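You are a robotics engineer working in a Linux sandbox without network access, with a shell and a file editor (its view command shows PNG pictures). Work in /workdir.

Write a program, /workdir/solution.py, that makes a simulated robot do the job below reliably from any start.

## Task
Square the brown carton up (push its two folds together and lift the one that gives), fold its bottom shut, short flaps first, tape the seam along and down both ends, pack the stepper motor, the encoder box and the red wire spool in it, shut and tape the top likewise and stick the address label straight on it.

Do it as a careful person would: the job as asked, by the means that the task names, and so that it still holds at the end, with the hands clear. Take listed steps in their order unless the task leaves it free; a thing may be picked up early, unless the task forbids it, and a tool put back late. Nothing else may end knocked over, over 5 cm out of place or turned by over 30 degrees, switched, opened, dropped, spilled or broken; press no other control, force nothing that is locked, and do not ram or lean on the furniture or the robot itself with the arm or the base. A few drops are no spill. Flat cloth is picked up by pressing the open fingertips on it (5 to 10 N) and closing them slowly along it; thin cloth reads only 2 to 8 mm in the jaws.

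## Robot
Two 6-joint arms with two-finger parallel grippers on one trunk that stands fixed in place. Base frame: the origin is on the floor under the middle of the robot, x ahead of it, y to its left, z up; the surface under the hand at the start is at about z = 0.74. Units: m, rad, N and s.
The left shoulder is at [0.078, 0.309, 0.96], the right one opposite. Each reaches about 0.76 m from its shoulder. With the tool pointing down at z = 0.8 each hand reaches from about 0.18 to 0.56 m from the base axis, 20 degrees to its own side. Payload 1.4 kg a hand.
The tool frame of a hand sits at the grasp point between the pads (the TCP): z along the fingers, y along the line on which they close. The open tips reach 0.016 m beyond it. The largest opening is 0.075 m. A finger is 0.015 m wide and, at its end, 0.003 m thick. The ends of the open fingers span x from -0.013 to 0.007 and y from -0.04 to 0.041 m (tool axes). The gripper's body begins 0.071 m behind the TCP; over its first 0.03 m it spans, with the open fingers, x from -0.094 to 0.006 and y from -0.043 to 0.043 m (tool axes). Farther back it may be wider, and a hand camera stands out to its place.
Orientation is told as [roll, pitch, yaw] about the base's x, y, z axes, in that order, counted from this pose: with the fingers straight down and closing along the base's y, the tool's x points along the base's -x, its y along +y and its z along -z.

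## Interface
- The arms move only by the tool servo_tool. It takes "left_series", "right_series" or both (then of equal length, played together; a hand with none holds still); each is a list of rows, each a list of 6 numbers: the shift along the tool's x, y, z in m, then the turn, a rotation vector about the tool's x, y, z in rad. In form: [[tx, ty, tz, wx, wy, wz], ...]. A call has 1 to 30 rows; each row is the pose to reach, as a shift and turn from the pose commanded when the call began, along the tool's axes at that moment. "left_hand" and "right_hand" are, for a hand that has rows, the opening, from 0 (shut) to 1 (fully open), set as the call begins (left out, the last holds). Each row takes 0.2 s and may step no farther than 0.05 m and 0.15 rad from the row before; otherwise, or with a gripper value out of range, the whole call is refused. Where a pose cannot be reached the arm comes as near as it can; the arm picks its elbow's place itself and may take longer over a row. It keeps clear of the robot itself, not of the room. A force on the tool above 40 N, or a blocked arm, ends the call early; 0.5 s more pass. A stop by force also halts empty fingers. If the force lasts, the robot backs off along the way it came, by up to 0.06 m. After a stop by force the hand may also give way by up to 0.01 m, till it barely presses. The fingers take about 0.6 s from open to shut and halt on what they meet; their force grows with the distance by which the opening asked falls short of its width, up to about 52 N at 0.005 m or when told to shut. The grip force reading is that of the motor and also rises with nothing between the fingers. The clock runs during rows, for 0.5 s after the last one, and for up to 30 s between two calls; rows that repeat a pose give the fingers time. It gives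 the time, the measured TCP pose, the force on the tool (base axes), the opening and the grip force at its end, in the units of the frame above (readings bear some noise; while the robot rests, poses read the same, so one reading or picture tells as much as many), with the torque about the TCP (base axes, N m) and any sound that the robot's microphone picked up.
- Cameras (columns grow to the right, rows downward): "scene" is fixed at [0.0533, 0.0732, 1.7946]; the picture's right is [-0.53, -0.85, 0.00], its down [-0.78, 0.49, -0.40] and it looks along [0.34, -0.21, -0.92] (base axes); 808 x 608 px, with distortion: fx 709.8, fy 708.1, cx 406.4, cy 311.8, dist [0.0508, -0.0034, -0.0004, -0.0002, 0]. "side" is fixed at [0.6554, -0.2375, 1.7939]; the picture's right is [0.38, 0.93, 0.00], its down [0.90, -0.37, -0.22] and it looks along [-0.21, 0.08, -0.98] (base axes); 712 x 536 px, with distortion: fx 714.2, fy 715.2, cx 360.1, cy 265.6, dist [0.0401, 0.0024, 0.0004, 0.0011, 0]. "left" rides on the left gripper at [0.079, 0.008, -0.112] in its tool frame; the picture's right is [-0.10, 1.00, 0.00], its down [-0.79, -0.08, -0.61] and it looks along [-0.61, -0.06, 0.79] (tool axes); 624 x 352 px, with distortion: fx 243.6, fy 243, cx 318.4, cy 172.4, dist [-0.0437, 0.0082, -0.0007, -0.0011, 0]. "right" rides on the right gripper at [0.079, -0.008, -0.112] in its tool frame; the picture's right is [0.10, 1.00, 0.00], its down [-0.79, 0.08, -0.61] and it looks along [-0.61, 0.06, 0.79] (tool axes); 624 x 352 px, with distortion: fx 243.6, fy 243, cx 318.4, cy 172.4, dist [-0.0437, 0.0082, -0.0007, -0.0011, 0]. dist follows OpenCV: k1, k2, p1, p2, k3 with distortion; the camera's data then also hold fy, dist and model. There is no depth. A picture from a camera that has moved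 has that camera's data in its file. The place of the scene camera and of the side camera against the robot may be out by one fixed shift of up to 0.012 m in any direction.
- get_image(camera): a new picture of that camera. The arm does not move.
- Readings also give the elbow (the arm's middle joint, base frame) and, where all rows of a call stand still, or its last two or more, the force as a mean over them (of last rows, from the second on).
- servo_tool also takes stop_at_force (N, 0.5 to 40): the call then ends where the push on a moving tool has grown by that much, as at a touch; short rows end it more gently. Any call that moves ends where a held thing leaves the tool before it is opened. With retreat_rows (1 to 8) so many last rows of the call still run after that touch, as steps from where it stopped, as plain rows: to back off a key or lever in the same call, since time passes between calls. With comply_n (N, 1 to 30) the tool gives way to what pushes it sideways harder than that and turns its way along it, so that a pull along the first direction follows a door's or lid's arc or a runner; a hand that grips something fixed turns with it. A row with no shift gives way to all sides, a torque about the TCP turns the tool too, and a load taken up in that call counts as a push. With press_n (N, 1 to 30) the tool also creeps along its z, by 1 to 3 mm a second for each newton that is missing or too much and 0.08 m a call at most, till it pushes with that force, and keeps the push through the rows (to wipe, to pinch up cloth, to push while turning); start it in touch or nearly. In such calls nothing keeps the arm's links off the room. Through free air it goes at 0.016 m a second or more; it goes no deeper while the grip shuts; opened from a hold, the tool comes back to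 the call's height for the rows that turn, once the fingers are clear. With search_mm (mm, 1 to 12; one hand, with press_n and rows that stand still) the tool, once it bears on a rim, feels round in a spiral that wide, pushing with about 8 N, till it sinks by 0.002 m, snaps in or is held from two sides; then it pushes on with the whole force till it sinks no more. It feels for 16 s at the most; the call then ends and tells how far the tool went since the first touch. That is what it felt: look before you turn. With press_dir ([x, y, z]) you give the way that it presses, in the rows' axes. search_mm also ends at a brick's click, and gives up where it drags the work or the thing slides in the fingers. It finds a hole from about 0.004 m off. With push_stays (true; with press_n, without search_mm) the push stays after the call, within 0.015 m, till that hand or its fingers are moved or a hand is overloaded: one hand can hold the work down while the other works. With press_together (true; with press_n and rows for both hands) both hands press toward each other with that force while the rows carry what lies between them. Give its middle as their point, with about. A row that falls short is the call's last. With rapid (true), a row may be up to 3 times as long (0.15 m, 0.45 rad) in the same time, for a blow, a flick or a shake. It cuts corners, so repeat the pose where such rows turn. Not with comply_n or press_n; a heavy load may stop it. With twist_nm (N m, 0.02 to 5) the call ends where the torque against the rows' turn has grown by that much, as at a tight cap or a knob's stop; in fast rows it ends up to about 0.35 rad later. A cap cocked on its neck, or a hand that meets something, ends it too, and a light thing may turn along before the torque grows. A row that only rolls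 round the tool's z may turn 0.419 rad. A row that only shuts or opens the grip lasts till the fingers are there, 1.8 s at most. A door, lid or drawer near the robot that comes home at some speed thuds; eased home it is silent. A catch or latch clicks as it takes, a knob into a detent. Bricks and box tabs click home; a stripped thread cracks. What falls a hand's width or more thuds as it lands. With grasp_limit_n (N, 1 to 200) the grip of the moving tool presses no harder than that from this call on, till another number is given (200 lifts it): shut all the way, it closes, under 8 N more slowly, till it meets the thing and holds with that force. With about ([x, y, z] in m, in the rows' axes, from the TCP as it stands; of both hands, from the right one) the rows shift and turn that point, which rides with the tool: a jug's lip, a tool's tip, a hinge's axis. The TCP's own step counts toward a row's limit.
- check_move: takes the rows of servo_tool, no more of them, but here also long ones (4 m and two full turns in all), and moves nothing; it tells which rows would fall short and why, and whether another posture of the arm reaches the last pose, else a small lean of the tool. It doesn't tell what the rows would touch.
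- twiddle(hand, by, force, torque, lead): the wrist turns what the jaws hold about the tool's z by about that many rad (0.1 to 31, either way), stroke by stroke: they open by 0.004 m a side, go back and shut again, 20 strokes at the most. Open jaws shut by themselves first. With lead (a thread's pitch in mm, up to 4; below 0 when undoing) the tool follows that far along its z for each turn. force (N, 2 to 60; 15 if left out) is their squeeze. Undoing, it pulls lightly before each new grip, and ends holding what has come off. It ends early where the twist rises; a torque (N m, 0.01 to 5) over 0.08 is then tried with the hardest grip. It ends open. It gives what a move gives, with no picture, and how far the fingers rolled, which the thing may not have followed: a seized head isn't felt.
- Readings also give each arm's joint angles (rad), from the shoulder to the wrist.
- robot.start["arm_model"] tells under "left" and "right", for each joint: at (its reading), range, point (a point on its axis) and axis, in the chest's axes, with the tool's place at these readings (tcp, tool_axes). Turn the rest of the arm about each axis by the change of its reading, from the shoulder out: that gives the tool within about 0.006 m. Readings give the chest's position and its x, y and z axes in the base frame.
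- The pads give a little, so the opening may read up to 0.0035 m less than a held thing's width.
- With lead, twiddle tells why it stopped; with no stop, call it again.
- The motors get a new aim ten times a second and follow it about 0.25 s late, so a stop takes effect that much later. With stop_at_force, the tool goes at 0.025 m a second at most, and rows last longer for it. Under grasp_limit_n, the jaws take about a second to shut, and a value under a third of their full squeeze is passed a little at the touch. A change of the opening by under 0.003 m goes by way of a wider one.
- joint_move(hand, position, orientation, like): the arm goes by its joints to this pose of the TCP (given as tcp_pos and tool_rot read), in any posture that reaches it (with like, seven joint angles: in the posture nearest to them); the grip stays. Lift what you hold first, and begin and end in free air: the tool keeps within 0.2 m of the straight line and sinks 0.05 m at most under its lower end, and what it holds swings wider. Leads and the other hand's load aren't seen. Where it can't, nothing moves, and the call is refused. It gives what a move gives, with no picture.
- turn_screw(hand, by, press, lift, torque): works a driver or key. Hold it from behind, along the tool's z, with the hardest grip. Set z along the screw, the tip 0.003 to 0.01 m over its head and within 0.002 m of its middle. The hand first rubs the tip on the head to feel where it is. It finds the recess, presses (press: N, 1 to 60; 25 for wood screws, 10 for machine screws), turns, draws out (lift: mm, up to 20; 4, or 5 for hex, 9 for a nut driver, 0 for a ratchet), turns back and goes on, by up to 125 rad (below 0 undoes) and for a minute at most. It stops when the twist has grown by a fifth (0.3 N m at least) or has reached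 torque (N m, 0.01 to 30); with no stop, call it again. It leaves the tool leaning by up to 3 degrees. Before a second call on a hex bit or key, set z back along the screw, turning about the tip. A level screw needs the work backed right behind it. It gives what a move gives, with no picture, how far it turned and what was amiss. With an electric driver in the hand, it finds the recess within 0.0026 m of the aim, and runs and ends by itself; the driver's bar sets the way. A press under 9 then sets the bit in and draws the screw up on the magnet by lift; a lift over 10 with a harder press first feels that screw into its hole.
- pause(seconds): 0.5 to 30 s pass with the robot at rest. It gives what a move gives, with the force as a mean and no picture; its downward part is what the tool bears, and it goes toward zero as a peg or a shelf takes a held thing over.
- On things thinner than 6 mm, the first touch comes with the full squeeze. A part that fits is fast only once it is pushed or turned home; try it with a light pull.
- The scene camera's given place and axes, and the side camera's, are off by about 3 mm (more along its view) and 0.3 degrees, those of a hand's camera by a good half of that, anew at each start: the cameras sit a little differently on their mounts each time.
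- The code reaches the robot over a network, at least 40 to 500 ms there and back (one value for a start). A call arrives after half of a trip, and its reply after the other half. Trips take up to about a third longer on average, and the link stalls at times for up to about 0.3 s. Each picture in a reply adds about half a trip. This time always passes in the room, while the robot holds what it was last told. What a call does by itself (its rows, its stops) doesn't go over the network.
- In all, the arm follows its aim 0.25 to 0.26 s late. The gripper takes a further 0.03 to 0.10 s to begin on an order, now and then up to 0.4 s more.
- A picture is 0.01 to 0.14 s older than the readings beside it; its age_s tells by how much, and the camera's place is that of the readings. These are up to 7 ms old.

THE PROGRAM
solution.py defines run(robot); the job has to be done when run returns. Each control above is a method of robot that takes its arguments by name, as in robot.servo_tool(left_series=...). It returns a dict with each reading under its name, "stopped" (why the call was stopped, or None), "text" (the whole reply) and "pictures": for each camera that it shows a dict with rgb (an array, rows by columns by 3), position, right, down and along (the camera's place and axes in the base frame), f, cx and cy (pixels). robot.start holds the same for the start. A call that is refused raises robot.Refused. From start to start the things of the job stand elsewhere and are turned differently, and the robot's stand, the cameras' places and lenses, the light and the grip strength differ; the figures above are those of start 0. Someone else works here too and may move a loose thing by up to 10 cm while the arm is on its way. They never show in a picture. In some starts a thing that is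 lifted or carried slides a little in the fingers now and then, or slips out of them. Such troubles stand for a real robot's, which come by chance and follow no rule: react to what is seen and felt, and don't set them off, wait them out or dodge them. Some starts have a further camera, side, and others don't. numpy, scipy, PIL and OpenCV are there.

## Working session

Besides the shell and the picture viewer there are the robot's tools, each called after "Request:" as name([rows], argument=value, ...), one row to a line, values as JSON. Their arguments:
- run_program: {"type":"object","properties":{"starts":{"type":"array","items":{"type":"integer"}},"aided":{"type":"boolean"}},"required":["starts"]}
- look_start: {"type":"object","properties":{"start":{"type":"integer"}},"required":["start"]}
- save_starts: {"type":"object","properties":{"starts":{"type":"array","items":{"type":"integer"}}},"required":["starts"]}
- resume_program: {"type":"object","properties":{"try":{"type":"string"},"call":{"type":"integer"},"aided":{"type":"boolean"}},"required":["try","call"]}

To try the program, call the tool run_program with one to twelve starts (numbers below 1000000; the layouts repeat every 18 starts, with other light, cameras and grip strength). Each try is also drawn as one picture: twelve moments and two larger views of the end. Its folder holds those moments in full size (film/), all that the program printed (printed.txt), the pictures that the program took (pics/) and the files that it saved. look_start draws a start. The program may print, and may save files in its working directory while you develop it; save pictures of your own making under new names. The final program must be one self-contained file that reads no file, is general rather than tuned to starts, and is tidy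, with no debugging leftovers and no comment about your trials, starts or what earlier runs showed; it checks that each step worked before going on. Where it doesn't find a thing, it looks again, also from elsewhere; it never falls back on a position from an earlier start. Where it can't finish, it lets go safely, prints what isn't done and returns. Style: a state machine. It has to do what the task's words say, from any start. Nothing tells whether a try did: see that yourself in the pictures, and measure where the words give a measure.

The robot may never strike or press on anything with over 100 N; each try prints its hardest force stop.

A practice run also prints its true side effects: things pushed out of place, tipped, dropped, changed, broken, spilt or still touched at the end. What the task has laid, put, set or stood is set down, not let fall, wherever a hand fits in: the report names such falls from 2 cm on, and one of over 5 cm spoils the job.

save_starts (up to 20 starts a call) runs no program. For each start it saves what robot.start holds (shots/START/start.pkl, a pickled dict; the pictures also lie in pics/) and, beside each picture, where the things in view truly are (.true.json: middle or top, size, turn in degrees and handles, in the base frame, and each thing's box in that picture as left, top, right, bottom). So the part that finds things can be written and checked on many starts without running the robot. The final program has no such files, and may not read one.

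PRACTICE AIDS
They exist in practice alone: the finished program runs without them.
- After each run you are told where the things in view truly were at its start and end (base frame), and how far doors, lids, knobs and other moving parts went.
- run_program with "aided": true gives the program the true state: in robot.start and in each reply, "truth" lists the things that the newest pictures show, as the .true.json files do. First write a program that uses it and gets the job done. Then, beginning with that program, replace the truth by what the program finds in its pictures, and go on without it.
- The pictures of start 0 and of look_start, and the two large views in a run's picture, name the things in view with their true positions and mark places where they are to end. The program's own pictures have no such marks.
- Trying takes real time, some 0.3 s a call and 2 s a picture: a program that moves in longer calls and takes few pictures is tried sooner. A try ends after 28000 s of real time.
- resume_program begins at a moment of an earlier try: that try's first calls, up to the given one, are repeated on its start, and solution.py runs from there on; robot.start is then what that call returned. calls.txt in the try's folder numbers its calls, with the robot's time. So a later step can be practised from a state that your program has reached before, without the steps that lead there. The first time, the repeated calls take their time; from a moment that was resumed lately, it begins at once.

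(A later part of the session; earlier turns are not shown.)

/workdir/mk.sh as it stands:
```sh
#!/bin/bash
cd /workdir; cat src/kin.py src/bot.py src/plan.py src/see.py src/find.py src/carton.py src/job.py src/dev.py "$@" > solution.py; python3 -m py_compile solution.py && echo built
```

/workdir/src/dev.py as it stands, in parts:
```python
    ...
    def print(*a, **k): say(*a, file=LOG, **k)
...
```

```bash
cd /workdir && cat src/plan.py src/dev.py; cat tools/sim.py tools/simx.py tools/all.sh
```

```text
# The hand as balls in the tool frame: x, y, z, radius, and the share of the opening by which the ball moves along y.
FINGER = [(-.004, .013, .003), (.004, .013, .003), (.003, -.002, .004), (-.016, -.002, .004), (0, -.022, .007),
          (-.03, -.02, .006), (-.004, -.045, .011), (-.03, -.045, .011), (-.06, -.045, .008), (-.085, -.052, .008)]
HAND = np.array([(x, s * r, z, r, s / 2) for x, z, r in FINGER for s in (-1, 1)]
                + [(x, y, -.071, .014, 0) for x in (-.083, -.045, -.005) for y in (-.032, 0, .032)]
                + [(-.044, 0, z, .032, 0) for z in (-.1, -.135, -.166)]
                + [(.025, 0, -.085, .008, 0), (.052, 0, -.1, .008, 0), (.085, 0, -.117, .022, 0)])
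LINK_RADII = V(.036, .036, .04, .035, .035, .035, .04)
NO_LOAD = np.zeros((0, 4))


def box(T, *half):
    return inv(T), V(*half)


TRUNK = [box(frame([0, 0, .8]), .14, .43, .075), box(frame([-.02, 0, 1.3]), .06, .06, .6)]
TABLE_TOP = box(frame([.6, -.2, TABLE - .05]), .5, 1, .05)


def distances(points, boxes):
    """From each point to the nearest obstacle: a box, or a set of balls."""
    least = np.full(points.shape[:-1], 1.0)
    for where, size in boxes:
        if len(size) == 3:
            d = np.abs(apply(where, points)) - size
            least = np.minimum(least, np.linalg.norm(np.maximum(d, 0), axis=-1) + np.minimum(d.max(-1), 0))
        else:
            least = np.minimum(least, (cdist(points.reshape(-1, 3), where) - size).min(1).reshape(least.shape))
    return least


def orientations(yaws, tilts, rolls):
    return np.array([tilted(rad(y), rad(t), rad(r)) for y in yaws for t in tilts for r in rolls])


ANY_WAY = orientations(range(-180, 180, 15), range(10, 81, 10), range(-180, 180, 20))


class Limb:
    """An arm with its hand at some opening and what that carries, as balls."""

    def __init__(self, arm, opening=0.0, load=NO_LOAD):
        self.arm = arm
        self.local = np.r_[HAND[:, :3] + np.outer(HAND[:, 4] * opening, EY), load[:, :3]]
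        self.radii = np.r_[HAND[:, 3], load[:, 3], LINK_RADII]
        # The farther a ball lies from the fingertips, the more room it should keep.
        self.room = np.full(len(self.radii), 0.02)
        self.room[:len(HAND)] = np.clip(0.25 * np.hypot(HAND[:, 0], HAND[:, 2] - .016) - 0.002, 0.003, 0.02)
        self.tips = np.r_[HAND[:, 2] > -.01, np.ones(len(load)), 0 * LINK_RADII] > 0

    def balls(self, q):
        poses, (_, _, hinge, wrist) = self.arm.pose(q), self.arm.joints(q)
        hand = np.einsum('nij,mj->nmi', poses[:, :3, :3], self.local) + poses[:, None, :3, 3]
        out = np.stack([np.cos(q[:, 0]), np.sin(q[:, 0]), 0 * q[:, 0]], -1)
        motor, fore = (out * np.sin(a)[:, None] + EZ * np.cos(a)[:, None] for a in (q[:, 1:4].sum(1) - math.pi / 2, q[:, 1] + q[:, 2]))
        links = [wrist + .03 * motor, wrist + .06 * motor] + [hinge - d * fore for d in (0, .06, .12, .18, .24)]
        return np.concatenate([hand, np.stack(links, 1)], 1)

    def body(self, q):
        """The arm in this posture as an obstacle."""
        return self.balls(q[None])[0], self.radii

    def clearance(self, q, boxes):
        return distances(self.balls(q), boxes) - self.radii

    def rate(self, poses, boxes, touching=True):
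        """Joint angles and a mark for each pose: 1 is ample room in the joints and round the hand, 0 is none."""
        q, room = self.arm.solve(np.reshape(poses, (-1, 4, 4)))
        mark = np.minimum(room / 0.3, 1)
        ok = mark > -0.5
        if ok.any() and boxes:
            free = self.clearance(q[ok], boxes) / self.room
            mark[ok] = np.minimum(mark[ok], free[:, ~self.tips if touching else slice(None)].min(1))
        return q, mark

    def chain(self, stations, keep=250):
        """One pose from each station (poses, boxes), so that all are well marked and the joints move little."""
        cost, chains, before = V(0), [[]], None
        for poses, boxes in stations:
            q, mark = self.rate(poses, boxes)
            own = 3 * (1 - mark) ** 2
            top = np.argsort(own, kind='stable')[:max(keep, np.sum(mark > 0.6))]
            total = cost[:, None] + (np.zeros(len(top)) if before is None else ((before[:, None] - q[top]) ** 2).sum(-1))
            chains = [chains[j] + [(poses[i], mark[i])] for i, j in zip(top, total.argmin(0))]
            cost, before = total.min(0) + own[top], q[top]
        chain = chains[int(cost.argmin())]
        return [T for T, _ in chain], min(m for _, m in chain)

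    def route(self, start, goal, boxes):
        """Sets of joint angles that lead from start to goal well clear of the obstacles."""
        ends = np.minimum(self.clearance(np.array([start, goal]), boxes), 0.03)

        def cost(a, b):
            a, b = np.broadcast_arrays(a, b)
            q = a[..., None, :] + np.linspace(0, 1, 12)[:, None] * (b - a)[..., None, :]
            q = q.reshape(-1, 6)
            away = [np.linalg.norm((q - end) * [.5, .5, .4, .2, .2, .1], axis=1)[:, None] for end in (start, goal)]
            need = np.minimum(np.minimum(ends[0] + 0.15 * away[0], ends[1] + 0.15 * away[1]), 0.03)
            lack = np.maximum(need - self.clearance(q, boxes), 0).max(1).reshape(a.shape[:-1] + (-1,)).max(-1)
            return np.linalg.norm((b - a) * [2, 2, 1.5, 1, 1, 1], axis=-1) + 1e4 * lack ** 2, lack

        def near(q):
            T = self.arm.pose(q)
            steps = [h * EZ - b * T[:3, 2] - r * level(q[0]) for h, b, r in (
                (.06, 0, 0), (.13, 0, 0), (.2, 0, .04), (0, .06, 0), (.06, .08, 0), (.06, 0, .08), (.13, 0, .1), (.25, .05, .1))]
            steps += [V(0, y, h) for y in (-.1, .1) for h in (.03, .14)]
            return np.r_[[q], self.arm.within(self.arm.solve(np.array([shifted(T, d) for d in steps]))[0])]
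        if cost(start, goal)[1] < 0.004:
            return [goal]
        first, last = near(start), near(goal)
        for attempt in range(3):
            legs = cost(start, first[:, None]), cost(first[:, None], last), cost(last[None], goal)
            total, lack = sum(c for c, _ in legs), np.maximum(np.maximum(legs[0][1], legs[1][1]), legs[2][1])
            i, j = np.unravel_index(total.argmin(), total.shape)
            if lack[i, j] < 0.012 + 0.006 * attempt:
                return [first[i], last[j], goal]
            shake = np.random.default_rng(attempt).normal(0, 0.35, (2, 16, 6))
            first, last = (np.r_[[q], self.arm.within(q + d)] for q, d in zip((first[i], last[j]), shake))
        raise Trouble('no free way for the arm')


import os, sys, time, pickle, glob, traceback
np.set_printoptions(precision=3, suppress=True, linewidth=220)
FROM = None
try: START = int(os.getcwd().split('start')[-1])
except ValueError: START = -1
say = print
if START >= 0:
    LOG = open('log.txt', 'w', buffering=1)
    def print(*a, **k): say(*a, file=LOG, **k)
class Rec:
    def __init__(self, robot):
        self.r = robot; self.start = robot.start; self.Refused = robot.Refused; self.n = 0; self.truth = {}; self.pics = []; self.saves = []; self.log = {}; self.bot = None
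        self.take(robot.start)
    def take(self, r):
        self.fresh = {x['name'].replace('brown carton ', ''): x for x in r.get('truth') or []}
        self.truth.update(self.fresh)
    def __getattr__(self, k):
        f = getattr(self.r, k)
        def g(**kw):
            r = f(**kw); self.n += 1; self.take(r)
            self.log[self.n] = dict(now={a: v for a, v in (self.bot.now if k == 'get_image' else r).items() if a not in ('pictures', 'truth')}, truth=dict(self.truth), fresh=list(self.fresh), flaws={s: o.copy() for s, o in self.bot.flaws.items()})
            if k == 'get_image': self.pics.append((self.n, kw['camera'], getattr(self.bot, 'tag', '')))
            if r.get('stopped'): print('#%d STOPPED %s' % (self.n, r['stopped']))
            for line in r.get('text', '').split('\n'):
                if 'out of reach' in line or 'would meet' in line or ('heard' in line and 'rip' not in line): print('#%d NOTE %s' % (self.n, line[:160]))
            return r
        return g
    def save(self):
        pickle.dump(dict(log=self.log, start=self.start0, pictures=self.pictures, pics=self.pics, saves=self.saves), open('state.pkl', 'wb'))
def cs(b):
    T = b.robot.fresh; s = ''
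    c = T.get('brown carton')
    if c: s += 'C%s y%d t%d ' % (ints(1e3 * V(*c['centre'])), c['yaw'], c['tilt'])
    for n in sorted(T):
        if 'now' in T[n] and (n == 'right wall' or 'wall' not in n) and (abs(T[n]['now']) > 2 or 'wall' in n): s += ''.join(w[0] for w in n.split())[:2] + ':%d ' % T[n]['now']
    return s
def ints(v): return ','.join('%d' % round(x) for x in v)
def show(b, tag='', sides=SIDES, truth=True):
    s = '#%d %s' % (b.robot.n, tag)
    for side in sides:
        if abs(b.pose(side)[1, 3]) < .48 or b.pose(side)[2, 3] < .96: s += ' |%s %s lag %s F %s' % (side[0], ints(1e3 * tip_of(b.pose(side))), ints(b.lag(side) * 1e3), ints(b.now[side + '_force']))
    print(s + (' |' + cs(b) if truth else ''))
def describe(T):
    z = T[:3, 2]; y = heading(z); t = math.acos(-z[2]); r = rotvec(tilted(y, t).T @ T[:3, :3])[2]
    return '(%d %d %d)' % (deg(y), deg(t), deg(r))
def true_flat(T):
    bw, lw = T['back wall'], T['left wall']; u = unit((np.array(bw['pivot']) - lw['pivot']) * [1, 1, 0]); C = np.array(bw['pivot']) - .19 * u
    return V(C[0], C[1], heading(-u))
def true_box(T):
    """carton frame: x right wall -> left wall, y front -> back, z bottom -> top"""
    f = np.array(T['brown carton']['centre']); B = np.array(T['right wall']['pivot']); z = -unit(T['right wall']['axis'])
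    k = np.array(T['back wall']['centre'])
    x = unit(np.array(T['left wall']['pivot']) - T['back wall']['pivot']); x = unit(x - z * (z @ x))
    return frame((f + k) / 2, np.column_stack([x, np.cross(z, x), z]))
def layout(n):
    import json
    T = {}
    for f in glob.glob('/workdir/shots/*/pics/*.true.json'):
        if int(f.split('/')[3]) % 18 == n % 18: T.update({t['name']: t for t in json.load(open(f))['things']})
    return T
X0 = [.22, .17, .22, .22, .32, .32, .27, .27, .37, .22, .27, .17, .27, .32, .22, .32, .27, .22]
GY = [-.561, -.511, -.561, -.511, -.511, -.561, -.561, -.611, -.511, -.511, -.511, -.561, -.661, -.611, -.611, -.611, -.561, -.661]
def true_pose(t): return on_table(*t['centre'][:2], rad(t['yaw']))
def plain(v): return ('NT', type(v).__name__, *v) if hasattr(v, '_fields') else v
def harness(robot, cls, main):
    rec = Rec(robot); t0 = time.time(); now = robot.start
    if FROM:
        old = pickle.load(open(glob.glob('/workdir/runs/%03d_start*/state.pkl' % FROM[0])[0], 'rb'))
        rec.start = dict(old['start'], pictures=old['pictures']); rec.n = FROM[1]; rec.saves = [s for s in old['saves'] if s[0] <= FROM[1]]
        rec.truth = dict(old['log'][FROM[1]]['truth']); rec.take(now)
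    rec.start0 = {k: v for k, v in rec.start.items() if k != 'pictures'}; rec.pictures = rec.start['pictures']
    job = cls(rec); rec.bot = b = job.bot
    def mark(tag):
        rec.saves.append((rec.n, tag, pickle.dumps(({k: plain(v) for k, v in job.__dict__.items() if k not in ('bot', 'eyes', 'mark')}, (b.flaws, b.holding), b.sent, b.now if 'pictures' not in b.now else {k: v for k, v in b.now.items() if k != 'pictures'}, job.eyes.errors, job.eyes.doubt, job.eyes.cast))))
        print('== #%d t=%.0f %s' % (rec.n, b.now['t'], tag)); rec.save()
    job.mark = mark
    if FROM:
        s = [s for s in rec.saves if s[0] == FROM[1]][0]; d, (b.flaws, b.holding), b.sent, b.now, job.eyes.errors, job.eyes.doubt, job.eyes.cast = pickle.loads(s[2]); job.__dict__.update({k: globals()[v[1]](*v[2:]) if isinstance(v, tuple) and v[:1] == ('NT',) else v for k, v in d.items()}); rec.saves = [x for x in rec.saves if x[0] < FROM[1]]
    try: main(job)
    except Exception: print(''.join(l for l in traceback.format_exc().splitlines(True)[-9:] if '^^' not in l and '~~' not in l)); say('FAILED')
    finally: mark('end'); print('real %.0f s, sim %.0f' % (time.time() - t0, b.now['t']))
def true_places(b):
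    T = dict(layout(START)); T.update(b.robot.truth); x0, gy = X0[START % 18], GY[START % 18]; pl = lambda n, d=0: V(*T[n]['centre'][:2], rad(T[n]['yaw'] + d))
    o = {GUN: pl('red tape gun') if 'red tape gun' in T else V(x0 + .224, gy, rad(10)), LABEL: pl('address label', -90), **{n: pl(n) for n in ITEMS}}
    try:
        o[FLAT] = true_flat(T); B = true_box(T); x = B[:3, 0] * np.sign(B[1, 0]); o[CARTON] = V(B[0, 3], B[1, 3], heading(x))
    except Exception: pass
    return o
PER = {FLAT: 180, ENCODER: 180, MOTOR: 90, SPOOL: 1, CARTON: 180}
def perr(n, p, t): return '%d,%d,%d' % (*((p[:2] - t[:2]) * 1e3).round(), round(deg(wrap(p[2] - t[2], rad(PER.get(n, 360))))))
class Dev(Job):
    P = {}
    def note(self, *a): show(self.bot, ' '.join('%.3f' % x if isinstance(x, float) else ints(1e3 * x) if isinstance(x, np.ndarray) else str(x) for x in a))
    def trace(self, name, fit):
        t = true_places(self.bot).get(name)
        print('#%d fit %s share %.2f err %s %s%s' % (self.bot.robot.n, name, fit.share, perr(name, fit.numbers, t) if t is not None else '-', np.degrees(fit.numbers[3:]).round().astype(int) if len(fit.numbers) > 3 else '', cs(self.bot) if name == CARTON else ''))
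    def drive(self, state, until=None, most=60):
        state = state or self.state
        for _ in range(most):
            self.state = state; self.mark(state)
            if state == until or state is None: return
            self.bot.tag = state; self.visits[state] += 1; state = getattr(self, state)()
            if self.state == 'survey':
                T = true_places(self.bot); print(' '.join('%s:%s' % (n[:3], perr(n, p, T[n])) for n, p in self.places.items() if n in T))
# kinematic stand-in for the robot: checks that a script runs
exec(open('/workdir/solution.py').read())
import json
sys.path.insert(0,'/workdir/tools')
from lay import truth as _truth
class Sim:
    class Refused(Exception): pass
    def __init__(s,n):
        s.start=pickle.load(open(f'/workdir/shots/{n}/start.pkl','rb')); s.start['truth']=list(_truth(n).values()); s.now=dict(s.start); s.arm={k:Arm(s.start,k) for k in SIDES}
        s.T={k:frame(s.start[k+'_tcp_pos'],Rotation.from_euler('xyz',s.start[k+'_tool_rot']).as_matrix()@R_DOWN) for k in SIDES}
        s.K={k:inv(s.T[k])@View(k,s.start['pictures'][k]).told for k in SIDES}
    def servo_tool(s,**a):
        s.now=dict(s.now); s.now['stopped']=None; s.now['text']=''
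        for k in SIDES:
            if k+'_series' not in a: continue
            P=[s.T[k]]+[s.T[k]@frame(r[:3],rot(r[3:])) for r in a[k+'_series']]
            for A,B in zip(P,P[1:]):
                d,w=gap(A,B)
                if d>.05 or w>.15: raise s.Refused('step %.3f %.3f'%(d,w))
            s.T[k]=P[-1]; q=s.arm[k].solve(P[-1])[0]; j=np.zeros(7); j[Arm.JOINTS]=q*s.arm[k].sign+[0,0,0,0,math.pi/2,0]
            s.now.update({k+'_tcp_pos':P[-1][:3,3],k+'_tool_rot':Rotation.from_matrix(P[-1][:3,:3]@R_DOWN).as_euler('xyz'),k+'_joint angles':j}); n=len(P)-1
            if k+'_hand' in a: s.now[k+'_finger_gap']=max(a[k+'_hand']*.075, .046*(a.get('grasp_limit_n',200)<100))
        s.now['t']+=.2*n+.8; return s.now
    def get_image(s,camera):
        p=dict(s.start['pictures'][camera])
        if camera in SIDES: K=s.T[camera]@s.K[camera]; p.update(position=K[:3,3],right=K[:3,0],down=K[:3,1],along=K[:3,2])
        return dict(text='',stopped=None,pictures={camera:p})

SIM=True
def stock(eyes,views):
    T=layout(START); P={k:v for k,v in true_places(eyes.bot).items() if k!=CARTON}; x0,gy=X0[START%18],GY[START%18]
    P[LEAFLET]=V(x0+.41,gy+.3,0)
    if 'carton leaflet' in T: t=T['carton leaflet']; y=rad(t['yaw']+90); P[LEAFLET]=V(*(t['centre'][:2]-.0965*level(y)[:2]),y)
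    return P,x0,gy+.79
take_stock=stock
Dev.locate=lambda s,n,v:0.0
Dev.track=lambda s,*a,**k:True
Dev.shoot=lambda s,c:None
Dev.note=lambda s,*a:print(' ',*['%.2f'%x if isinstance(x,float) else x for x in a if not isinstance(x,np.ndarray)],end=';') if any(isinstance(x,str) and '(' in x for x in a) else None
if os.path.exists('/workdir/tools/simx.py'): exec(open('/workdir/tools/simx.py').read())
if __name__=='__main__':
    for n in sys.argv[1:]:
        os.chdir('/tmp'); print('--- start',n); START=int(n); run(Sim(int(n)))
def _ex(s,guesses=None,sides=SIDES,**k):
    for side in sides: s.look(side, s.carton.pose()[:3,3], (.36,.4), 45, -OUT[side]*rad(60))
Dev.examine=_ex
#!/bin/bash
cd /workdir; a=${@:-$(seq 0 17)}; echo $a | tr ' ' '\n' | xargs -P2 -I{} sh -c "python3 tools/sim.py {} > /tmp/sim{}.txt 2>&1"
for n in $a; do grep -v "^tap\|^real\|File \"\|Traceback" /tmp/sim$n.txt | sed 's/== #.*//' | tr '\n' ' ' | sed 's/--- start//; s/take //g; s/red wire //g; s/stepper //g; s/ box//g; s/  */ /g' | cut -c1-${W:-300}; echo; done | grep .
```

```bash
cd /workdir && cat src/kin.py; sed -n 1,75p src/find.py
```

```text
import math
import re
from collections import Counter, namedtuple
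from functools import lru_cache
import numpy as np
import cv2
from scipy.spatial.distance import cdist
from scipy.spatial.transform import Rotation

rad, deg = math.radians, math.degrees
EX, EY, EZ = np.eye(3)
R_DOWN = np.diag([-1.0, 1.0, -1.0])
SIDES = ('left', 'right')
OTHER = {'left': 'right', 'right': 'left'}
OUT = {'left': 1, 'right': -1}
TABLE = 0.74
OPEN = 0.075


def V(*a):
    return np.array(a, float)


def norm(v):
    return float(np.linalg.norm(v))


def unit(v):
    return np.asarray(v, float) / norm(v)


def wrap(a, period=2 * math.pi):
    return (a + period / 2) % period - period / 2


def rot(w):
    return cv2.Rodrigues(np.asarray(w, float))[0]


def rotvec(R):
    return Rotation.from_matrix(R).as_rotvec()


def about(axis, a):
    """The turn about a coordinate axis, for one angle or a stack of them."""
    i, j = (axis + 1) % 3, (axis + 2) % 3
    R = np.zeros(np.shape(a) + (3, 3))
    R[..., axis, axis], R[..., i, i], R[..., j, j], R[..., j, i], R[..., i, j] = 1, np.cos(a), np.cos(a), np.sin(a), -np.sin(a)
    return R


def Rx(a):
    return about(0, a)


def Ry(a):
    return about(1, a)


def Rz(a):
    return about(2, a)


def frame(p=(0, 0, 0), R=np.eye(3)):
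    T = np.zeros(np.broadcast_shapes(np.shape(p)[:-1], np.shape(R)[:-2]) + (4, 4))
    T[..., :3, :3], T[..., :3, 3], T[..., 3, 3] = R, p, 1
    return T


def inv(T):
    return frame(-T[:3, :3].T @ T[:3, 3], T[:3, :3].T)


def apply(T, P):
    return np.asarray(P, float) @ T[:3, :3].T + T[:3, 3]


def shifted(T, *d):
    return frame(T[..., :3, 3] + np.ravel(d), T[..., :3, :3])


def heading(v):
    return math.atan2(v[1], v[0])


def level(a):
    return V(math.cos(a), math.sin(a), 0)


def axes_zy(z, y):
    z = unit(z)
    y = unit(y - z * (z @ y))
    return np.column_stack([np.cross(y, z), y, z])


def tilted(yaw, tilt, roll=0.0):
    """Tool axes that point `tilt` out of the vertical towards the heading `yaw`."""
    return Rz(yaw) @ Ry(-tilt) @ R_DOWN @ Rz(roll)


def tip_at(p, R):
    return frame(np.asarray(p) - 0.016 * R[..., 2], R)


def tip_of(T):
    return apply(T, [0, 0, 0.016])


def on_table(x, y, yaw=0.0, lift=0.0):
    return frame([x, y, TABLE + lift], Rz(yaw))


def between(A, B, t):
    w = rotvec(A[:3, :3].T @ B[:3, :3])
    return frame(A[:3, 3] + t * (B[:3, 3] - A[:3, 3]), A[:3, :3] @ rot(t * w))


def gap(A, B):
    return norm(A[:3, 3] - B[:3, 3]), norm(rotvec(A[:3, :3].T @ B[:3, :3]))


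class Arm:
    """Closed-form kinematics of one arm: a turntable, three parallel hinges and a two-axis wrist."""
    JOINTS = [0, 1, 3, 4, 5, 6]
    STIFFNESS = V(80, 80, 80, 10, 10, 10)

    def __init__(self, start, side):
        model = start['arm_model'][side]
        chest = frame(start['chest position'], np.array(start['chest axes']).T)
        mirror = math.copysign(1, model['axis'][0][2])
        self.sign = V(mirror, 1, 1, 1, mirror, mirror)
        q = self.angles(model['at'])
        pts = apply(chest, np.array(model['point'])[self.JOINTS])
        self.lo, self.hi = np.sort([self.angles(ends) for ends in np.array(model['range']).T], axis=0)
        self.hi[2] = min(self.hi[2], rad(156))
        self.base = V(pts[0, 0], pts[0, 1], pts[1, 2])
        flat = (pts - self.base) @ Rz(q[0])
        upper, fore = flat[2] - flat[1], flat[3] - flat[2]
        self.ahead, self.upper, self.fore = flat[1, 0], norm(upper), norm(fore)
        self.bend = math.atan2(fore[0], fore[2]) - q[1] - q[2]
        self.drop = -(Ry(q[1:4].sum() - math.pi).T @ (flat[4] - flat[3]))[2]
        self.wrist = np.zeros(3)
        self.wrist = apply(inv(frame(apply(chest, model['tcp']), self.pose(q)[:3, :3])), self.joints(q)[3])

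    def angles(self, readings):
        return self.sign * (np.array(readings)[self.JOINTS] - [0, 0, 0, 0, math.pi / 2, 0])

    def joints(self, q):
        """Shoulder, elbow, wrist hinge and wrist centre, for one set of angles or a stack of them."""
        q = np.asarray(q)
        out = np.stack([np.cos(q[..., 0]), np.sin(q[..., 0]), 0 * q[..., 0]], -1)
        points = [self.base + self.ahead * out]
        slope = np.cumsum(q[..., 1:4], -1) + [0, self.bend, 0]
        for k, length in enumerate((self.upper, self.fore, self.drop)):
            points.append(points[-1] + length * (out * np.sin(slope[..., k, None]) + EZ * np.cos(slope[..., k, None])))
        return np.array(points)

    def pose(self, q):
        q = np.asarray(q)
        R = about(2, q[..., 0]) @ about(1, q[..., 1:4].sum(-1) - math.pi) @ about(0, -q[..., 4]) @ about(2, -q[..., 5]) @ R_DOWN
        return frame(self.joints(q)[3] - R @ self.wrist, R)

    def solve(self, T):
        """Joint angles for a pose or a stack of poses, and the room (rad) left to the nearest limit."""
        T = np.asarray(T)
        R = T[..., :3, :3]
        w = T[..., :3, 3] + R @ self.wrist - self.base
        q1 = np.arctan2(w[..., 1], w[..., 0])
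        out = np.stack([np.cos(q1), np.sin(q1), 0 * q1], -1)
        side = np.stack([-np.sin(q1), np.cos(q1), 0 * q1], -1)
        lateral = np.einsum('...i,...ij->...j', side, R)
        q5 = -np.arcsin(np.clip(lateral[..., 2], -1, 1))
        q6 = np.arctan2(lateral[..., 0], lateral[..., 1])
        pitch = np.arctan2((out * R[..., 2]).sum(-1), R[..., 2, 2]) % (2 * math.pi)
        r = np.hypot(w[..., 0], w[..., 1]) - self.ahead - self.drop * np.sin(pitch)
        h = w[..., 2] - self.drop * np.cos(pitch)
        c = (r * r + h * h - self.upper ** 2 - self.fore ** 2) / (2 * self.upper * self.fore)
        elbow = np.arccos(np.clip(c, -1, 0.98))
        q2 = np.arctan2(r, h) - np.arctan2(self.fore * np.sin(elbow), self.upper + self.fore * np.cos(elbow))
        q3 = elbow - self.bend
        q = np.stack([q1, q2, q3, pitch - q2 - q3, q5, q6], -1)
        room = np.minimum(q - self.lo, self.hi - q).min(-1)
        return q, np.minimum(room, 4 * (0.97 - c))

    def slips(self, q):
        """What each of the arm's flaws adds to the joint angles in this posture, or a stack of them.

        The flaws: six offsets of the joints, three tilts and three shifts of the mount, and a wrist that reads unevenly."""
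        T, (shoulder, elbow, hinge, wrist) = self.pose(q), self.joints(q)
        out = about(2, q[..., 0])[..., 0]
        side, fixed = np.cross(EZ, out), [axis + 0 * out for axis in (EX, EY, EZ)]
        axes = [(fixed[2], self.base), (side, shoulder), (side, elbow), (side, hinge), (np.cross(side, wrist - hinge) / self.drop, wrist),
                (T[..., :3, 2], wrist), (fixed[0], self.base), (fixed[1], self.base), (out, shoulder)]
        motions = np.stack([np.concatenate([np.cross(axis, T[..., :3, 3] - point), 0.2 * axis], -1) for axis, point in axes]
                           + [np.concatenate([axis, 0 * axis], -1) for axis in fixed], -2)
        joints = motions[..., :6, :]
        mount = np.linalg.solve(joints @ joints.swapaxes(-1, -2) + 4e-5 * np.eye(6), joints @ motions[..., 6:, :].swapaxes(-1, -2))
        own = np.eye(6) + 0 * mount
        return np.concatenate([own, mount, own[..., 4:5] * np.sin(q[..., 4, None, None])], -1)

    def within(self, q):
        return np.clip(q, self.lo + 0.03, self.hi - 0.03)

    def loaded(self, T, force, point=(0, 0, 0.016)):
        """The aim with which the soft arm stays at T while these points of the hand exert these forces."""
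        q = self.solve(T)[0]
        here = apply(self.pose(q), point)
        torque = V(*[np.sum((apply(self.pose(q + d), point) - here) * force) for d in 1e-4 * np.eye(6)]) / 1e-4
        return self.pose(q + torque / self.STIFFNESS)


def like_card(view):
    return np.clip(view.warm / 0.45, -0.5, 2.2) - 3 * np.clip(2 * view.red - view.warm - 0.15, 0, 0.3)


def like_brown(view):
    return np.clip(1.6 - abs(view.warm - 0.52) / 0.15, 0, 1) * (view.red < 0.42)


def like_table(view):
    return np.clip(view.warm / 0.13, 0, 1) * np.clip(1 - view.shade / 0.8, 0, 1) * (view.warm < 0.3) + like_brown(view)


def like_red(view):
    return np.clip((2 * view.red - view.warm - 0.15) / 0.3, 0, 1)


def like_blue(view):
    return np.clip((-view.warm - 0.3) / 0.3, 0, 1)


def like_dark(view):
    return np.clip((view.shade - 0.3) / 0.4, 0, 1) * (view.warm < 0.05)


def like_thing(view):
    """Whatever is colder, redder or much darker than the table."""
    return np.clip(np.maximum(np.maximum((0.12 - view.warm) / 0.12, like_red(view)), (view.shade - 0.6) / 0.4), 0, 1)


def like_paper(view):
    return np.clip(0.6 - 1.2 * view.shade, -0.3, 1) - np.clip(view.warm / 0.25, 0, 0.6)


def like_print(view):
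    """Paper with brown pictures on it."""
    return np.clip((0.12 - view.warm) / 0.1, 0, 1) * (view.warm > -0.06) * (view.shade < 0.5) + like_brown(view)


CELL = 0.005
MAP = np.dstack(np.meshgrid(np.arange(0.1, 0.95, CELL), np.arange(-0.85, 0.42, CELL), indexing='ij'))


def overhead(views, likeness, height):
    """A map of the table from above: the mean likeness of what the views show at this height over it."""
    points = np.dstack([MAP, np.full(MAP.shape[:2], TABLE + height)])
    total, weight = 0, 0.03
    for view in views:
        uv, depth = view.project(points)
        ray = view.pose[:3, 3] - points
        w = (depth > 0.05) * (sample(view.hidden, uv) == 0) * ray[..., 2] ** 2 / (ray ** 2).sum(-1)
        total, weight = total + w * sample(likeness(view).astype(np.float32), uv), weight + w
    return (total / weight).astype(np.float32)


def search(views, patches, yaws, allowed=True):
    """The x, y and yaw at which the patches (likeness, height, x, y, half length, half width, rim) stand out best, and how well."""
    maps = [overhead(views, *patch[:2]) for patch in patches]
    reach = int(max(math.hypot(abs(x) + a + rim, abs(y) + b + rim) for _, _, x, y, a, b, rim in patches) / CELL) + 1
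    grid = CELL * np.dstack(np.mgrid[-reach:reach + 1, -reach:reach + 1])
    best = None
    for yaw in np.radians(yaws):
        score = 0
        for image, (_, _, x, y, a, b, rim) in zip(maps, patches):
            out = (abs(grid @ Rz(yaw)[:2, :2] - [x, y]) - [a, b]).max(-1)
            inner, ring = np.clip(0.5 - out / CELL, 0, 1), (out > 0) & (out < rim)
            score = score + cv2.filter2D(image, -1, inner / inner.sum() - ring / max(ring.sum(), 1), borderType=cv2.BORDER_CONSTANT)
        score = np.where(allowed, score / len(patches), -1)
        cell = np.unravel_index(score.argmax(), score.shape)
        if best is None or score[cell] > best[1]:
            best = V(*MAP[cell], yaw), float(score[cell])
    return best
```

```bash
cd /workdir && sed -n 75,195p src/find.py; cat exp/a1.py
```

```text
def table_edges(views, middle):
    """The x of the table's front edge and the y of its left edge, given a place on it."""
    top = overhead(views, like_table, 0)
    xs, ys = MAP[:, 0, 0], MAP[0, :, 1]

    def end(steps, strip):
        """The first of these steps at which the table has fallen off."""
        profile = np.minimum(np.percentile(strip, 75, axis=1), 0.8)
        fall = np.convolve(np.pad(profile, 4, 'edge'), [-1] * 4 + [0] + [1] * 4, 'valid') / 4
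        first = np.argmax(fall > min(0.25, 0.9 * fall.max()))
        return float(steps[first + fall[first:first + 7].argmax()])
    near, beyond = xs < middle[0], ys > middle[1] + 0.2
    front = end(xs[near][::-1], top[near][::-1, abs(ys - middle[1]) < 0.4])
    return front, end(ys[beyond], top[(xs > front) & (xs < front + 0.6)].T[beyond])


# The carton: half its inner length and width, the height of its walls, its flaps and its board.
LONG, SHORT, WALL, FLAP, BOARD = 0.11, 0.08, 0.091, 0.08, 0.0035
TUBE = WALL / 2 + FLAP
ITEMS = 'stepper motor', 'encoder box', 'red wire spool'
MOTOR, ENCODER, SPOOL = ITEMS
GUN, LABEL, LEAFLET, FLAT, CARTON = 'tape gun', 'label feeder', 'leaflet', 'flat carton', 'carton'


def part(x, y, z, *half, lean=0.0):
    return frame([x, y, z], Ry(lean)), V(*half)


# Each thing in its own frame on the table: its boxes, the patches by which it is found, its yaws and the least score of a find.
Kind = namedtuple('Kind', 'parts patches yaws least')
KINDS = {
    FLAT: Kind([part(-.08, 0, .0107, .11, TUBE, .0018), part(.08, 0, .0018, .11, TUBE, .0018),
                part(.11, 0, .008, .08, TUBE, .0018, lean=.035), part(-.11, 0, .0045, .08, TUBE, .0018, lean=.035)],
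               [(like_brown, .008, 0, 0, .19, TUBE, .03)], range(0, 180, 3), .45),
    GUN: Kind([part(.036, .009, .029, .05, .05, .029), part(-.088, -.017, .029, .066, .011, .016), part(.115, -.035, .029, .04, .028, .029)],
              [(like_red, .055, .036, .009, .03, .03, .02), (like_red, .04, -.088, -.017, .066, .011, .015)], range(-180, 180, 4), .3),
    LABEL: Kind([part(-.037, 0, .037, .06, .059, .037), part(0, 0, .075, .0475, .031, .001)],
                [(like_paper, .075, 0, 0, .0475, .031, .02), (like_dark, .075, -.073, 0, .022, .058, 0), (like_dark, .04, -.037, 0, .058, .058, .04)],
                range(90, 271, 5), .25),
    LEAFLET: Kind([part(.135, 0, .11, .04, .21, .163, lean=.63)],
                  [(like_print, 0, .03, 0, .03, .21, .025), (like_brown, .05, .04, 0, .03, .19, .02)], range(-30, 31, 3), .08),
    ENCODER: Kind([part(0, 0, .0225, .0375, .024, .0225)],
                  [(like_blue, .035, 0, 0, .0375, .024, .02), (like_thing, .045, 0, 0, .0375, .024, .015)], range(0, 180, 10), .15),
    SPOOL: Kind([part(0, 0, .019, .024, .024, .019)],
                [(like_red, .018, 0, 0, .03, .03, 0)] * 3 + [(like_thing, .035, 0, 0, .022, .022, .02)], [0, 45], .07),
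    MOTOR: Kind([part(0, 0, .02, .021, .021, .02), part(0, 0, .05, .003, .003, .01)],
                [(like_thing, .038, 0, 0, .021, .021, .02), (like_thing, .008, 0, 0, .021, .021, .02)], range(0, 90, 15), .15),
}


def boxes_of(name, place):
    return [box(on_table(*place) @ T, *half) for T, half in KINDS[name].parts]


def outline_of(name, place):
    """The convex parts whose outline the cameras are to find, and the likeness by which they do."""
    T = on_table(*place)
    if name == GUN:
        return [drum(T @ frame([.036, .009, .053]), .037, .002), solids(boxes_of(name, place))[1]]
    if name == SPOOL:
        return [drum(T @ frame([0, 0, .019]), .026, .019)]
    if name == MOTOR:
        return [np.concatenate([solid(T @ frame([0, 0, .02]), *half, .02) for half in ((.021, .017), (.017, .021))])]
    return solids(boxes_of(name, place))[name == LABEL:]


LIKENESS = {FLAT: like_card, GUN: like_red, LABEL: like_paper, ENCODER: like_thing, SPOOL: like_thing, MOTOR: like_thing}


def model_of(name, place, spread=0.012):
    return Model(lambda p: outline_of(name, p), LIKENESS[name], place, [spread, spread, 0.3 if name in ITEMS else 0.08])


def clear_of(name, place, margin):
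    """The cells of the map that lie this far from a thing."""
    return distances(np.dstack([MAP, np.full(MAP.shape[:2], TABLE + 0.02)]), [(T, half + EZ) for T, half in boxes_of(name, place)]) > margin


def refine(eyes, name, views, place, reaches=(10, 8, 6, 4, 3)):
    """The best fit of the thing's outline near a place, whose yaw may be unsure."""
    turns = {ENCODER: (0, 45, 90, 135), MOTOR: (0, 30, 60)}.get(name, (0,))
    return max((eyes.fit(views, [model_of(name, place + [0, 0, rad(turn)])], reaches) for turn in turns), key=lambda fit: fit.share)


def stays_left(views, place):
    """The flat carton's place, turned so that its x points to the fold that stays down: the slits lie nearer to that one."""
    def slits(x):
        points = apply(on_table(*place, .012), [(x + d, s * y, 0) for d in np.linspace(-.012, .012, 25) for y in (.07, .09, .11) for s in (-1, 1)])
        lines = [np.where(sample(v.hidden, uv) == 0, sample(v.shade, uv), np.nan) for v in views for uv in [v.project(points)[0].reshape(25, 6, 2)]]
        return np.nansum([np.ptp(line, axis=0) for line in lines])
    return place + [0, 0, math.pi * (slits(-.03) > slits(.03))]


def take_stock(eyes, views):
    """The places of all things that the views show, and the table's front and left edges; the cameras are calibrated on the way."""
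    def find(name, allowed):
        place, score = search(views, KINDS[name].patches, KINDS[name].yaws, allowed)
        if score < KINDS[name].least:
            raise Trouble('the %s is not to be seen' % name)
        return place
    fit = eyes.fit(views, [model_of(FLAT, find(FLAT, True), 0.02)], (30, 24, 16, 10, 6, 4))
    places = {FLAT: stays_left(views, fit.numbers)}
    eyes.balance(views, apply(on_table(*places[FLAT], .01), [(x, y, 0) for x in np.linspace(-.15, .15, 9) for y in np.linspace(-.1, .1, 7)]))
    front, left = table_edges(views, places[FLAT])
    X, Y = MAP[..., 0] - places[FLAT][0], MAP[..., 1] - places[FLAT][1]
    free = (MAP[..., 0] > front + 0.01) & (MAP[..., 1] < left - 0.015) & clear_of(FLAT, places[FLAT], 0.012)
    for name in (GUN, LABEL, LEAFLET, ENCODER, SPOOL, MOTOR):
        places[name] = find(name, free & ((abs(X - 0.27) < 0.15) & (abs(Y) < 0.25) if name == LEAFLET else True))
        if name in ITEMS:
            places[name] = refine(eyes, name, views, places[name]).numbers
        free &= clear_of(name, places[name], 0.06 if name == GUN else -0.01 if name == LABEL else 0.012)
        if name == GUN:
            free &= (MAP[..., 1] > places[name][1]) & (MAP[..., 0] < front + 0.6)
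        if name == LEAFLET:
            free &= (MAP - places[name][:2]) @ level(places[name][2])[:2] < 0.03
    names = [name for name in places if name != LEAFLET]
    fit = eyes.fit(views, [model_of(name, places[name]) for name in names], (14, 10, 8, 6, 4, 3))
    eyes.learn(fit._replace(slack={}))
    places.update(zip(names, fit.numbers.reshape(-1, 3)))
    return places, max(front + 0.008, 0.17), left - 0.005
def run(robot): harness(robot, Dev, main)
def main(j):
    j.drive('survey', 'turn', 24)
    j.examine()
```

```bash
cd /workdir && grep -n "def gun_" -A14 exp/lib.py | head -80; cat exp/e26.py
```

```text
102:def gun_grasp(alpha, gx=-0.05, gz=-0.006):
103-    a = rad(alpha)
104-    return frame([gx, -0.017, gz], axes_zy(V(math.sin(a), 0, -math.cos(a)), -EY))
105:def gun_at(S, x, z, phi, y=0.0):
106-    c, s = math.cos(rad(phi)), math.sin(rad(phi))
107-    R = np.column_stack([(-c, 0, -s), (-s, 0, c), (0, 1, 0)])
108-    return S @ frame(V(x, y, z) - R @ ROLLER, R)
109-TAPE_WAY = [(-.15, -.05, 80), (-.126, -.05, 80), (-.126, .012, 80), (-.1, .016, 75), (0, .016, 65), (.1, .016, 45), (.126, .012, 40), (.126, -.05, 40), (.126, -.05, 75)]
110-def tp(b, *keys):
111-    for k, v in b.robot.fresh.items():
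112-        if any(w in k for w in keys): print('   ', {a: c for a, c in v.items() if a != 'box'})
113-def ltip(b, S, x, y, z, f=0, psi=0, t=48, off=15):
114-    T = tip_at(apply(S, [x, y, z]), S[:3, :3] @ tilted(math.pi + rad(off), rad(t), -rad(psi)))
115-    T = b.arm['left'].loaded(T, V(0, 0, -f)); check(b, 'left', [T], 'tip'); return T
116:def gun_aim(b, S, H, x, z, phi, fx=0, fz=0, y=0.0):
117-    T = b.arm['right'].loaded(gun_at(S, x, z, phi, y) @ H, np.array([V(0, 0, 4.2), S[:3, :3] @ V(fx, 0, fz)]), apply(inv(H), [V(.01, 0, 0), ROLLER]))
118-    check(b, 'right', [T], 'gun'); return T
119-def gshow(b, S, H, tag):
120-    G = inv(S) @ b.pose('right') @ inv(H); g = b.robot.fresh.get('red tape gun')
121-    print('#%d %s roller %s phi %.0f lean %.0f F%s%s | %s' % (b.robot.n, tag, apply(G, ROLLER), deg(math.atan2(-G[2, 0], -G[0, 0])), deg(G[2, 2]), np.round(S[:3, :3].T @ b.force('right')).astype(int),
122-          ' err %s' % np.round(1e3 * (apply(inv(S), g['centre']) - G[:3, 3])).astype(int) if g else '', cs(b)))
FROM=(20,94)
def gun_boxes(G): return [box(G@frame([.036,.009,0]),.05,.05,.029),box(G@frame([-.088,-.017,0]),.066,.011,.016),box(G@frame([.11,-.03,0]),.043,.032,.029)]
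def main(b):
    T0 = true_box(b); S = stand(b, 0.911)
    T1 = frame([.45, -.19, T0[2, 3]], Rz(rad(121) - heading(S[:3, 0])) @ T0[:3, :3])
    b.move({'left': ltip(b, S, .2, 0, .08)}, 0.15)
    path = [between(T0, T1, t) for t in np.linspace(0, 1, 5)]
    G = {s: side_grasp(b, s, path) for s in SIDES}
    at = lambda s, T, d: T @ shifted(G[s][0], G[s][1] * d)
    b.swing({s: [shifted(at(s, T0, 0.04), 0, 0, 0.1), at(s, T0, 0.03)] for s in SIDES}, grips={s: .06 for s in SIDES}); show(b, 'pre')
    b.move({s: [at(s, T, -.015) for T in path] for s in SIDES}, 0.08); show(b, 'turned')
    b.move({s: [at(s, T1, 0.04), shifted(at(s, T1, 0.05), 0, 0, .14)] for s in SIDES}, 0.1); show(b, 'released')
    S = stand(b, 0.911)
    G = frame([.494, -.511, .769], Rz(rad(10))); H = gun_grasp(20, -.06)
    T = G @ H; T = frame(T[:3, 3], Rz(rad(24)) @ T[:3, :3])
    b.swing({'right': [shifted(T, 0, 0, 0.16), shifted(T, 0, 0, 0.07)]}, grips={'right': .075})
    b.move({'right': T}, 0.08, rest=1); show(b, 'down', ['right'], False)
    b.grip({'right': .04}); b.grip({'right': .03}); b.grip({'right': 0}, 5); show(b, 'gripped', ['right'], False); tp(b, 'gun')
    b.move({'right': shifted(T, 0, 0, 0.1)}, 0.06)
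    L = lambda *a: ltip(b, S, *a, off=0)
    b.swing({'right': [gun_aim(b, S, H, -.22, .0, 86), gun_aim(b, S, H, -.17, -.055, 86)]}, 0.15); gshow(b, S, H, 'ready')
    b.swing({'left': L(.01, 0, .08)}, grips={'left': .075})
    b.move({'left': [L(.01, 0, .035), L(.01, 0, .012, 8)]}, 0.1); b.move({'left': L(.01, 0, .008, 14)}, 0.1, grips={'left': .045}, rest=1); show(b, 'held', ['left'])
    S = stand(b, 0.911); b.look('scene'); b.look('left')
    off = V(0, -.007, 0); bias = V(0, 0, 0)
    def where(): return apply(inv(S) @ b.pose('right') @ inv(H), ROLLER) - off
    def go(tag, pts, free='y', speed=0.05, rest=0):
        P = [gun_aim(b, S, H, x + off[0] + bias[0], z + off[2] + bias[2], ph, fx, fz, y=off[1] + bias[1]) for x, z, ph, fx, fz in pts]
        b.move({'right': P}, speed, rest=rest); gshow(b, S, H, tag)
        e = V(pts[-1][0], 0, pts[-1][1]) - where()
        for i, a in enumerate('xyz'):
            bias[i] = np.clip(bias[i] + 0.5 * e[i], -.025, .025) if a in free else 0
        return where()
    go('wall', [(-.12, -.055, 86, 0, 0), (-.12, -.055, 86, 5, 0)], rest=2)
    off[0] = where()[0] + .1255
    go('up', [(-.1255, -.035, 86, 5, 0)], 'yz'); p = go('up', [(-.1255, -.012, 86, 5, 0)], 'yz')
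    for z in np.arange(-.004, .03, .005):
        p = go('edge', [(-.1255, z, 86, 4 if z < 0 else 3, 0)], 'yz' if z < 0 else 'y')
        if p[0] > -.11: break
    p = go('top', [(max(p[0], -.095), .0155, 84, 1, -3), (-.08, .0155, 82, 0, -6)], 'y')
    p = go('top', [(-.07, .0155, 80, 0, -10)], 'xy'); off[2] = p[2] - .0155
    WAY = [(-.06, .016, 80), (.02, .016, 66), (.1, .016, 44), (.1255, 0, 42), (.1255, -.05, 42), (.135, -.05, 70)]
    obs = sum([gun_boxes(gun_at(S, *w)) + [body(b.arm['right'], gun_at(S, *w) @ H, .022)] for w in WAY], []) + stand_boxes(S, [1.57] * 4)
    poses = with_tip_at(apply(S, [.06, -.058, .0045]), orientations(range(-150, -40, 10), range(30, 71, 10), range(-120, 121, 15)))
    q, m = rate(b.arm['left'], poses, 0, obs); m = m - 0.02 * ((q - b.angles('left')) ** 2).sum(1); P = poses[m.argmax()]; print('hold', m.max(), describe(P))
    b.move({'left': [L(.01, 0, .01), L(.05, -.02, .03)]}, 0.15, grips={'left': .045})
    b.swing({'left': shifted(P, 0, 0, .02)}, grips={'left': 0})
    b.move({'left': [P, b.arm['left'].loaded(P, V(0, 0, -14))]}, 0.1); show(b, 'hold', ['left']); b.look('scene')
    for x, ph in ((-.02, 75), (.02, 66), (.06, 55), (.09, 46)):
        go('along', [(x, .0155, ph, 0, -9)], 'xy')
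    go('edge', [(.103, .0155, 42, 0, -5)], 'y')
    go('edge', [(.115, .0155, 40, 0, -4)], 'y')
    for x, z, fx, fz in ((.122, .01, -1, -3), (.1255, 0, -2, -2), (.1255, -.015, -3, -1), (.1255, -.03, -3, -1), (.1255, -.045, -3, -1), (.1255, -.055, -3, -1)):
        go('down', [(x, z, 40, fx, fz)], 'yz' if z < 0 else 'y', 0.04)
    for ph in (52, 62, 72, 82):
        go('cut', [(.1255, -.052, ph, -3, 0)], 'yz', 0.08)
        if 'snap' in b.now['text']: break
    b.look('scene')
    go('away', [(.17, -.045, 50, 0, 0), (.17, .08, 60, 0, 0), (-.1, .08, 80, 0, 0), (-.2, .06, 80, 0, 0)], '', 0.15)
    b.move({'left': [P, shifted(P, 0, 0, .04)]}); b.swing({'left': L(.22, 0, .0)})
    b.look('left'); b.look('scene')
```

```bash
cd /workdir && ./mk.sh exp/a1.py && W=900 tools/all.sh 0 8
```

```text
built
 0 left spool (0 0 100) 0.70; left encoder (-27 7 0) 0.70; left (-90 29 0) 1.00; right (75 19 0) 1.00; best (-90 35 -89) 1.00; best (0 0 0) 0.97; best (-90 50 -89) 0.99; carry (-79 79 45) 0.44 (71 72 42) 0.90; left (-75 59 0) 1.00; right (64 59 0) 1.00; pins (-81 62 0)0.78 (82 62 14)0.44 (82 62 89)0.46 0.92; far (10 59 0) (10 50 0) 1.00; 
 8 left motor (-104 7 0) 0.70; left (-75 40 0) 1.00; right (90 19 0) 1.00; best (-90 35 -89) 1.00; best (0 0 0) 1.00; best (-90 50 -89) 0.94; carry (-76 82 60) 0.76 (71 72 42) 0.90; left (-75 59 0) 0.89; right (64 59 0) 1.00; pins (-82 61 0)0.74 (81 62 14)0.44 (82 61 89)0.37 0.78; far (10 59 -20) (10 50 -20) 1.00; 
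```

```bash
cd /workdir && python3 - <<'E'
import re
s=open('src/dev.py').read()
s=s.replace("""            if state == until or state is None: return
""","""            if state == until or state is None: return
            if self.visits[state] >= (6 if state in ('align', 'make_room', 'pack') else 3) * (2 if self.carton and self.carton.sealed else 1): print('CAP'); return
""")
open('src/dev.py','w').write(s)
E
./mk.sh exp/a1.py
```

```text
built
```

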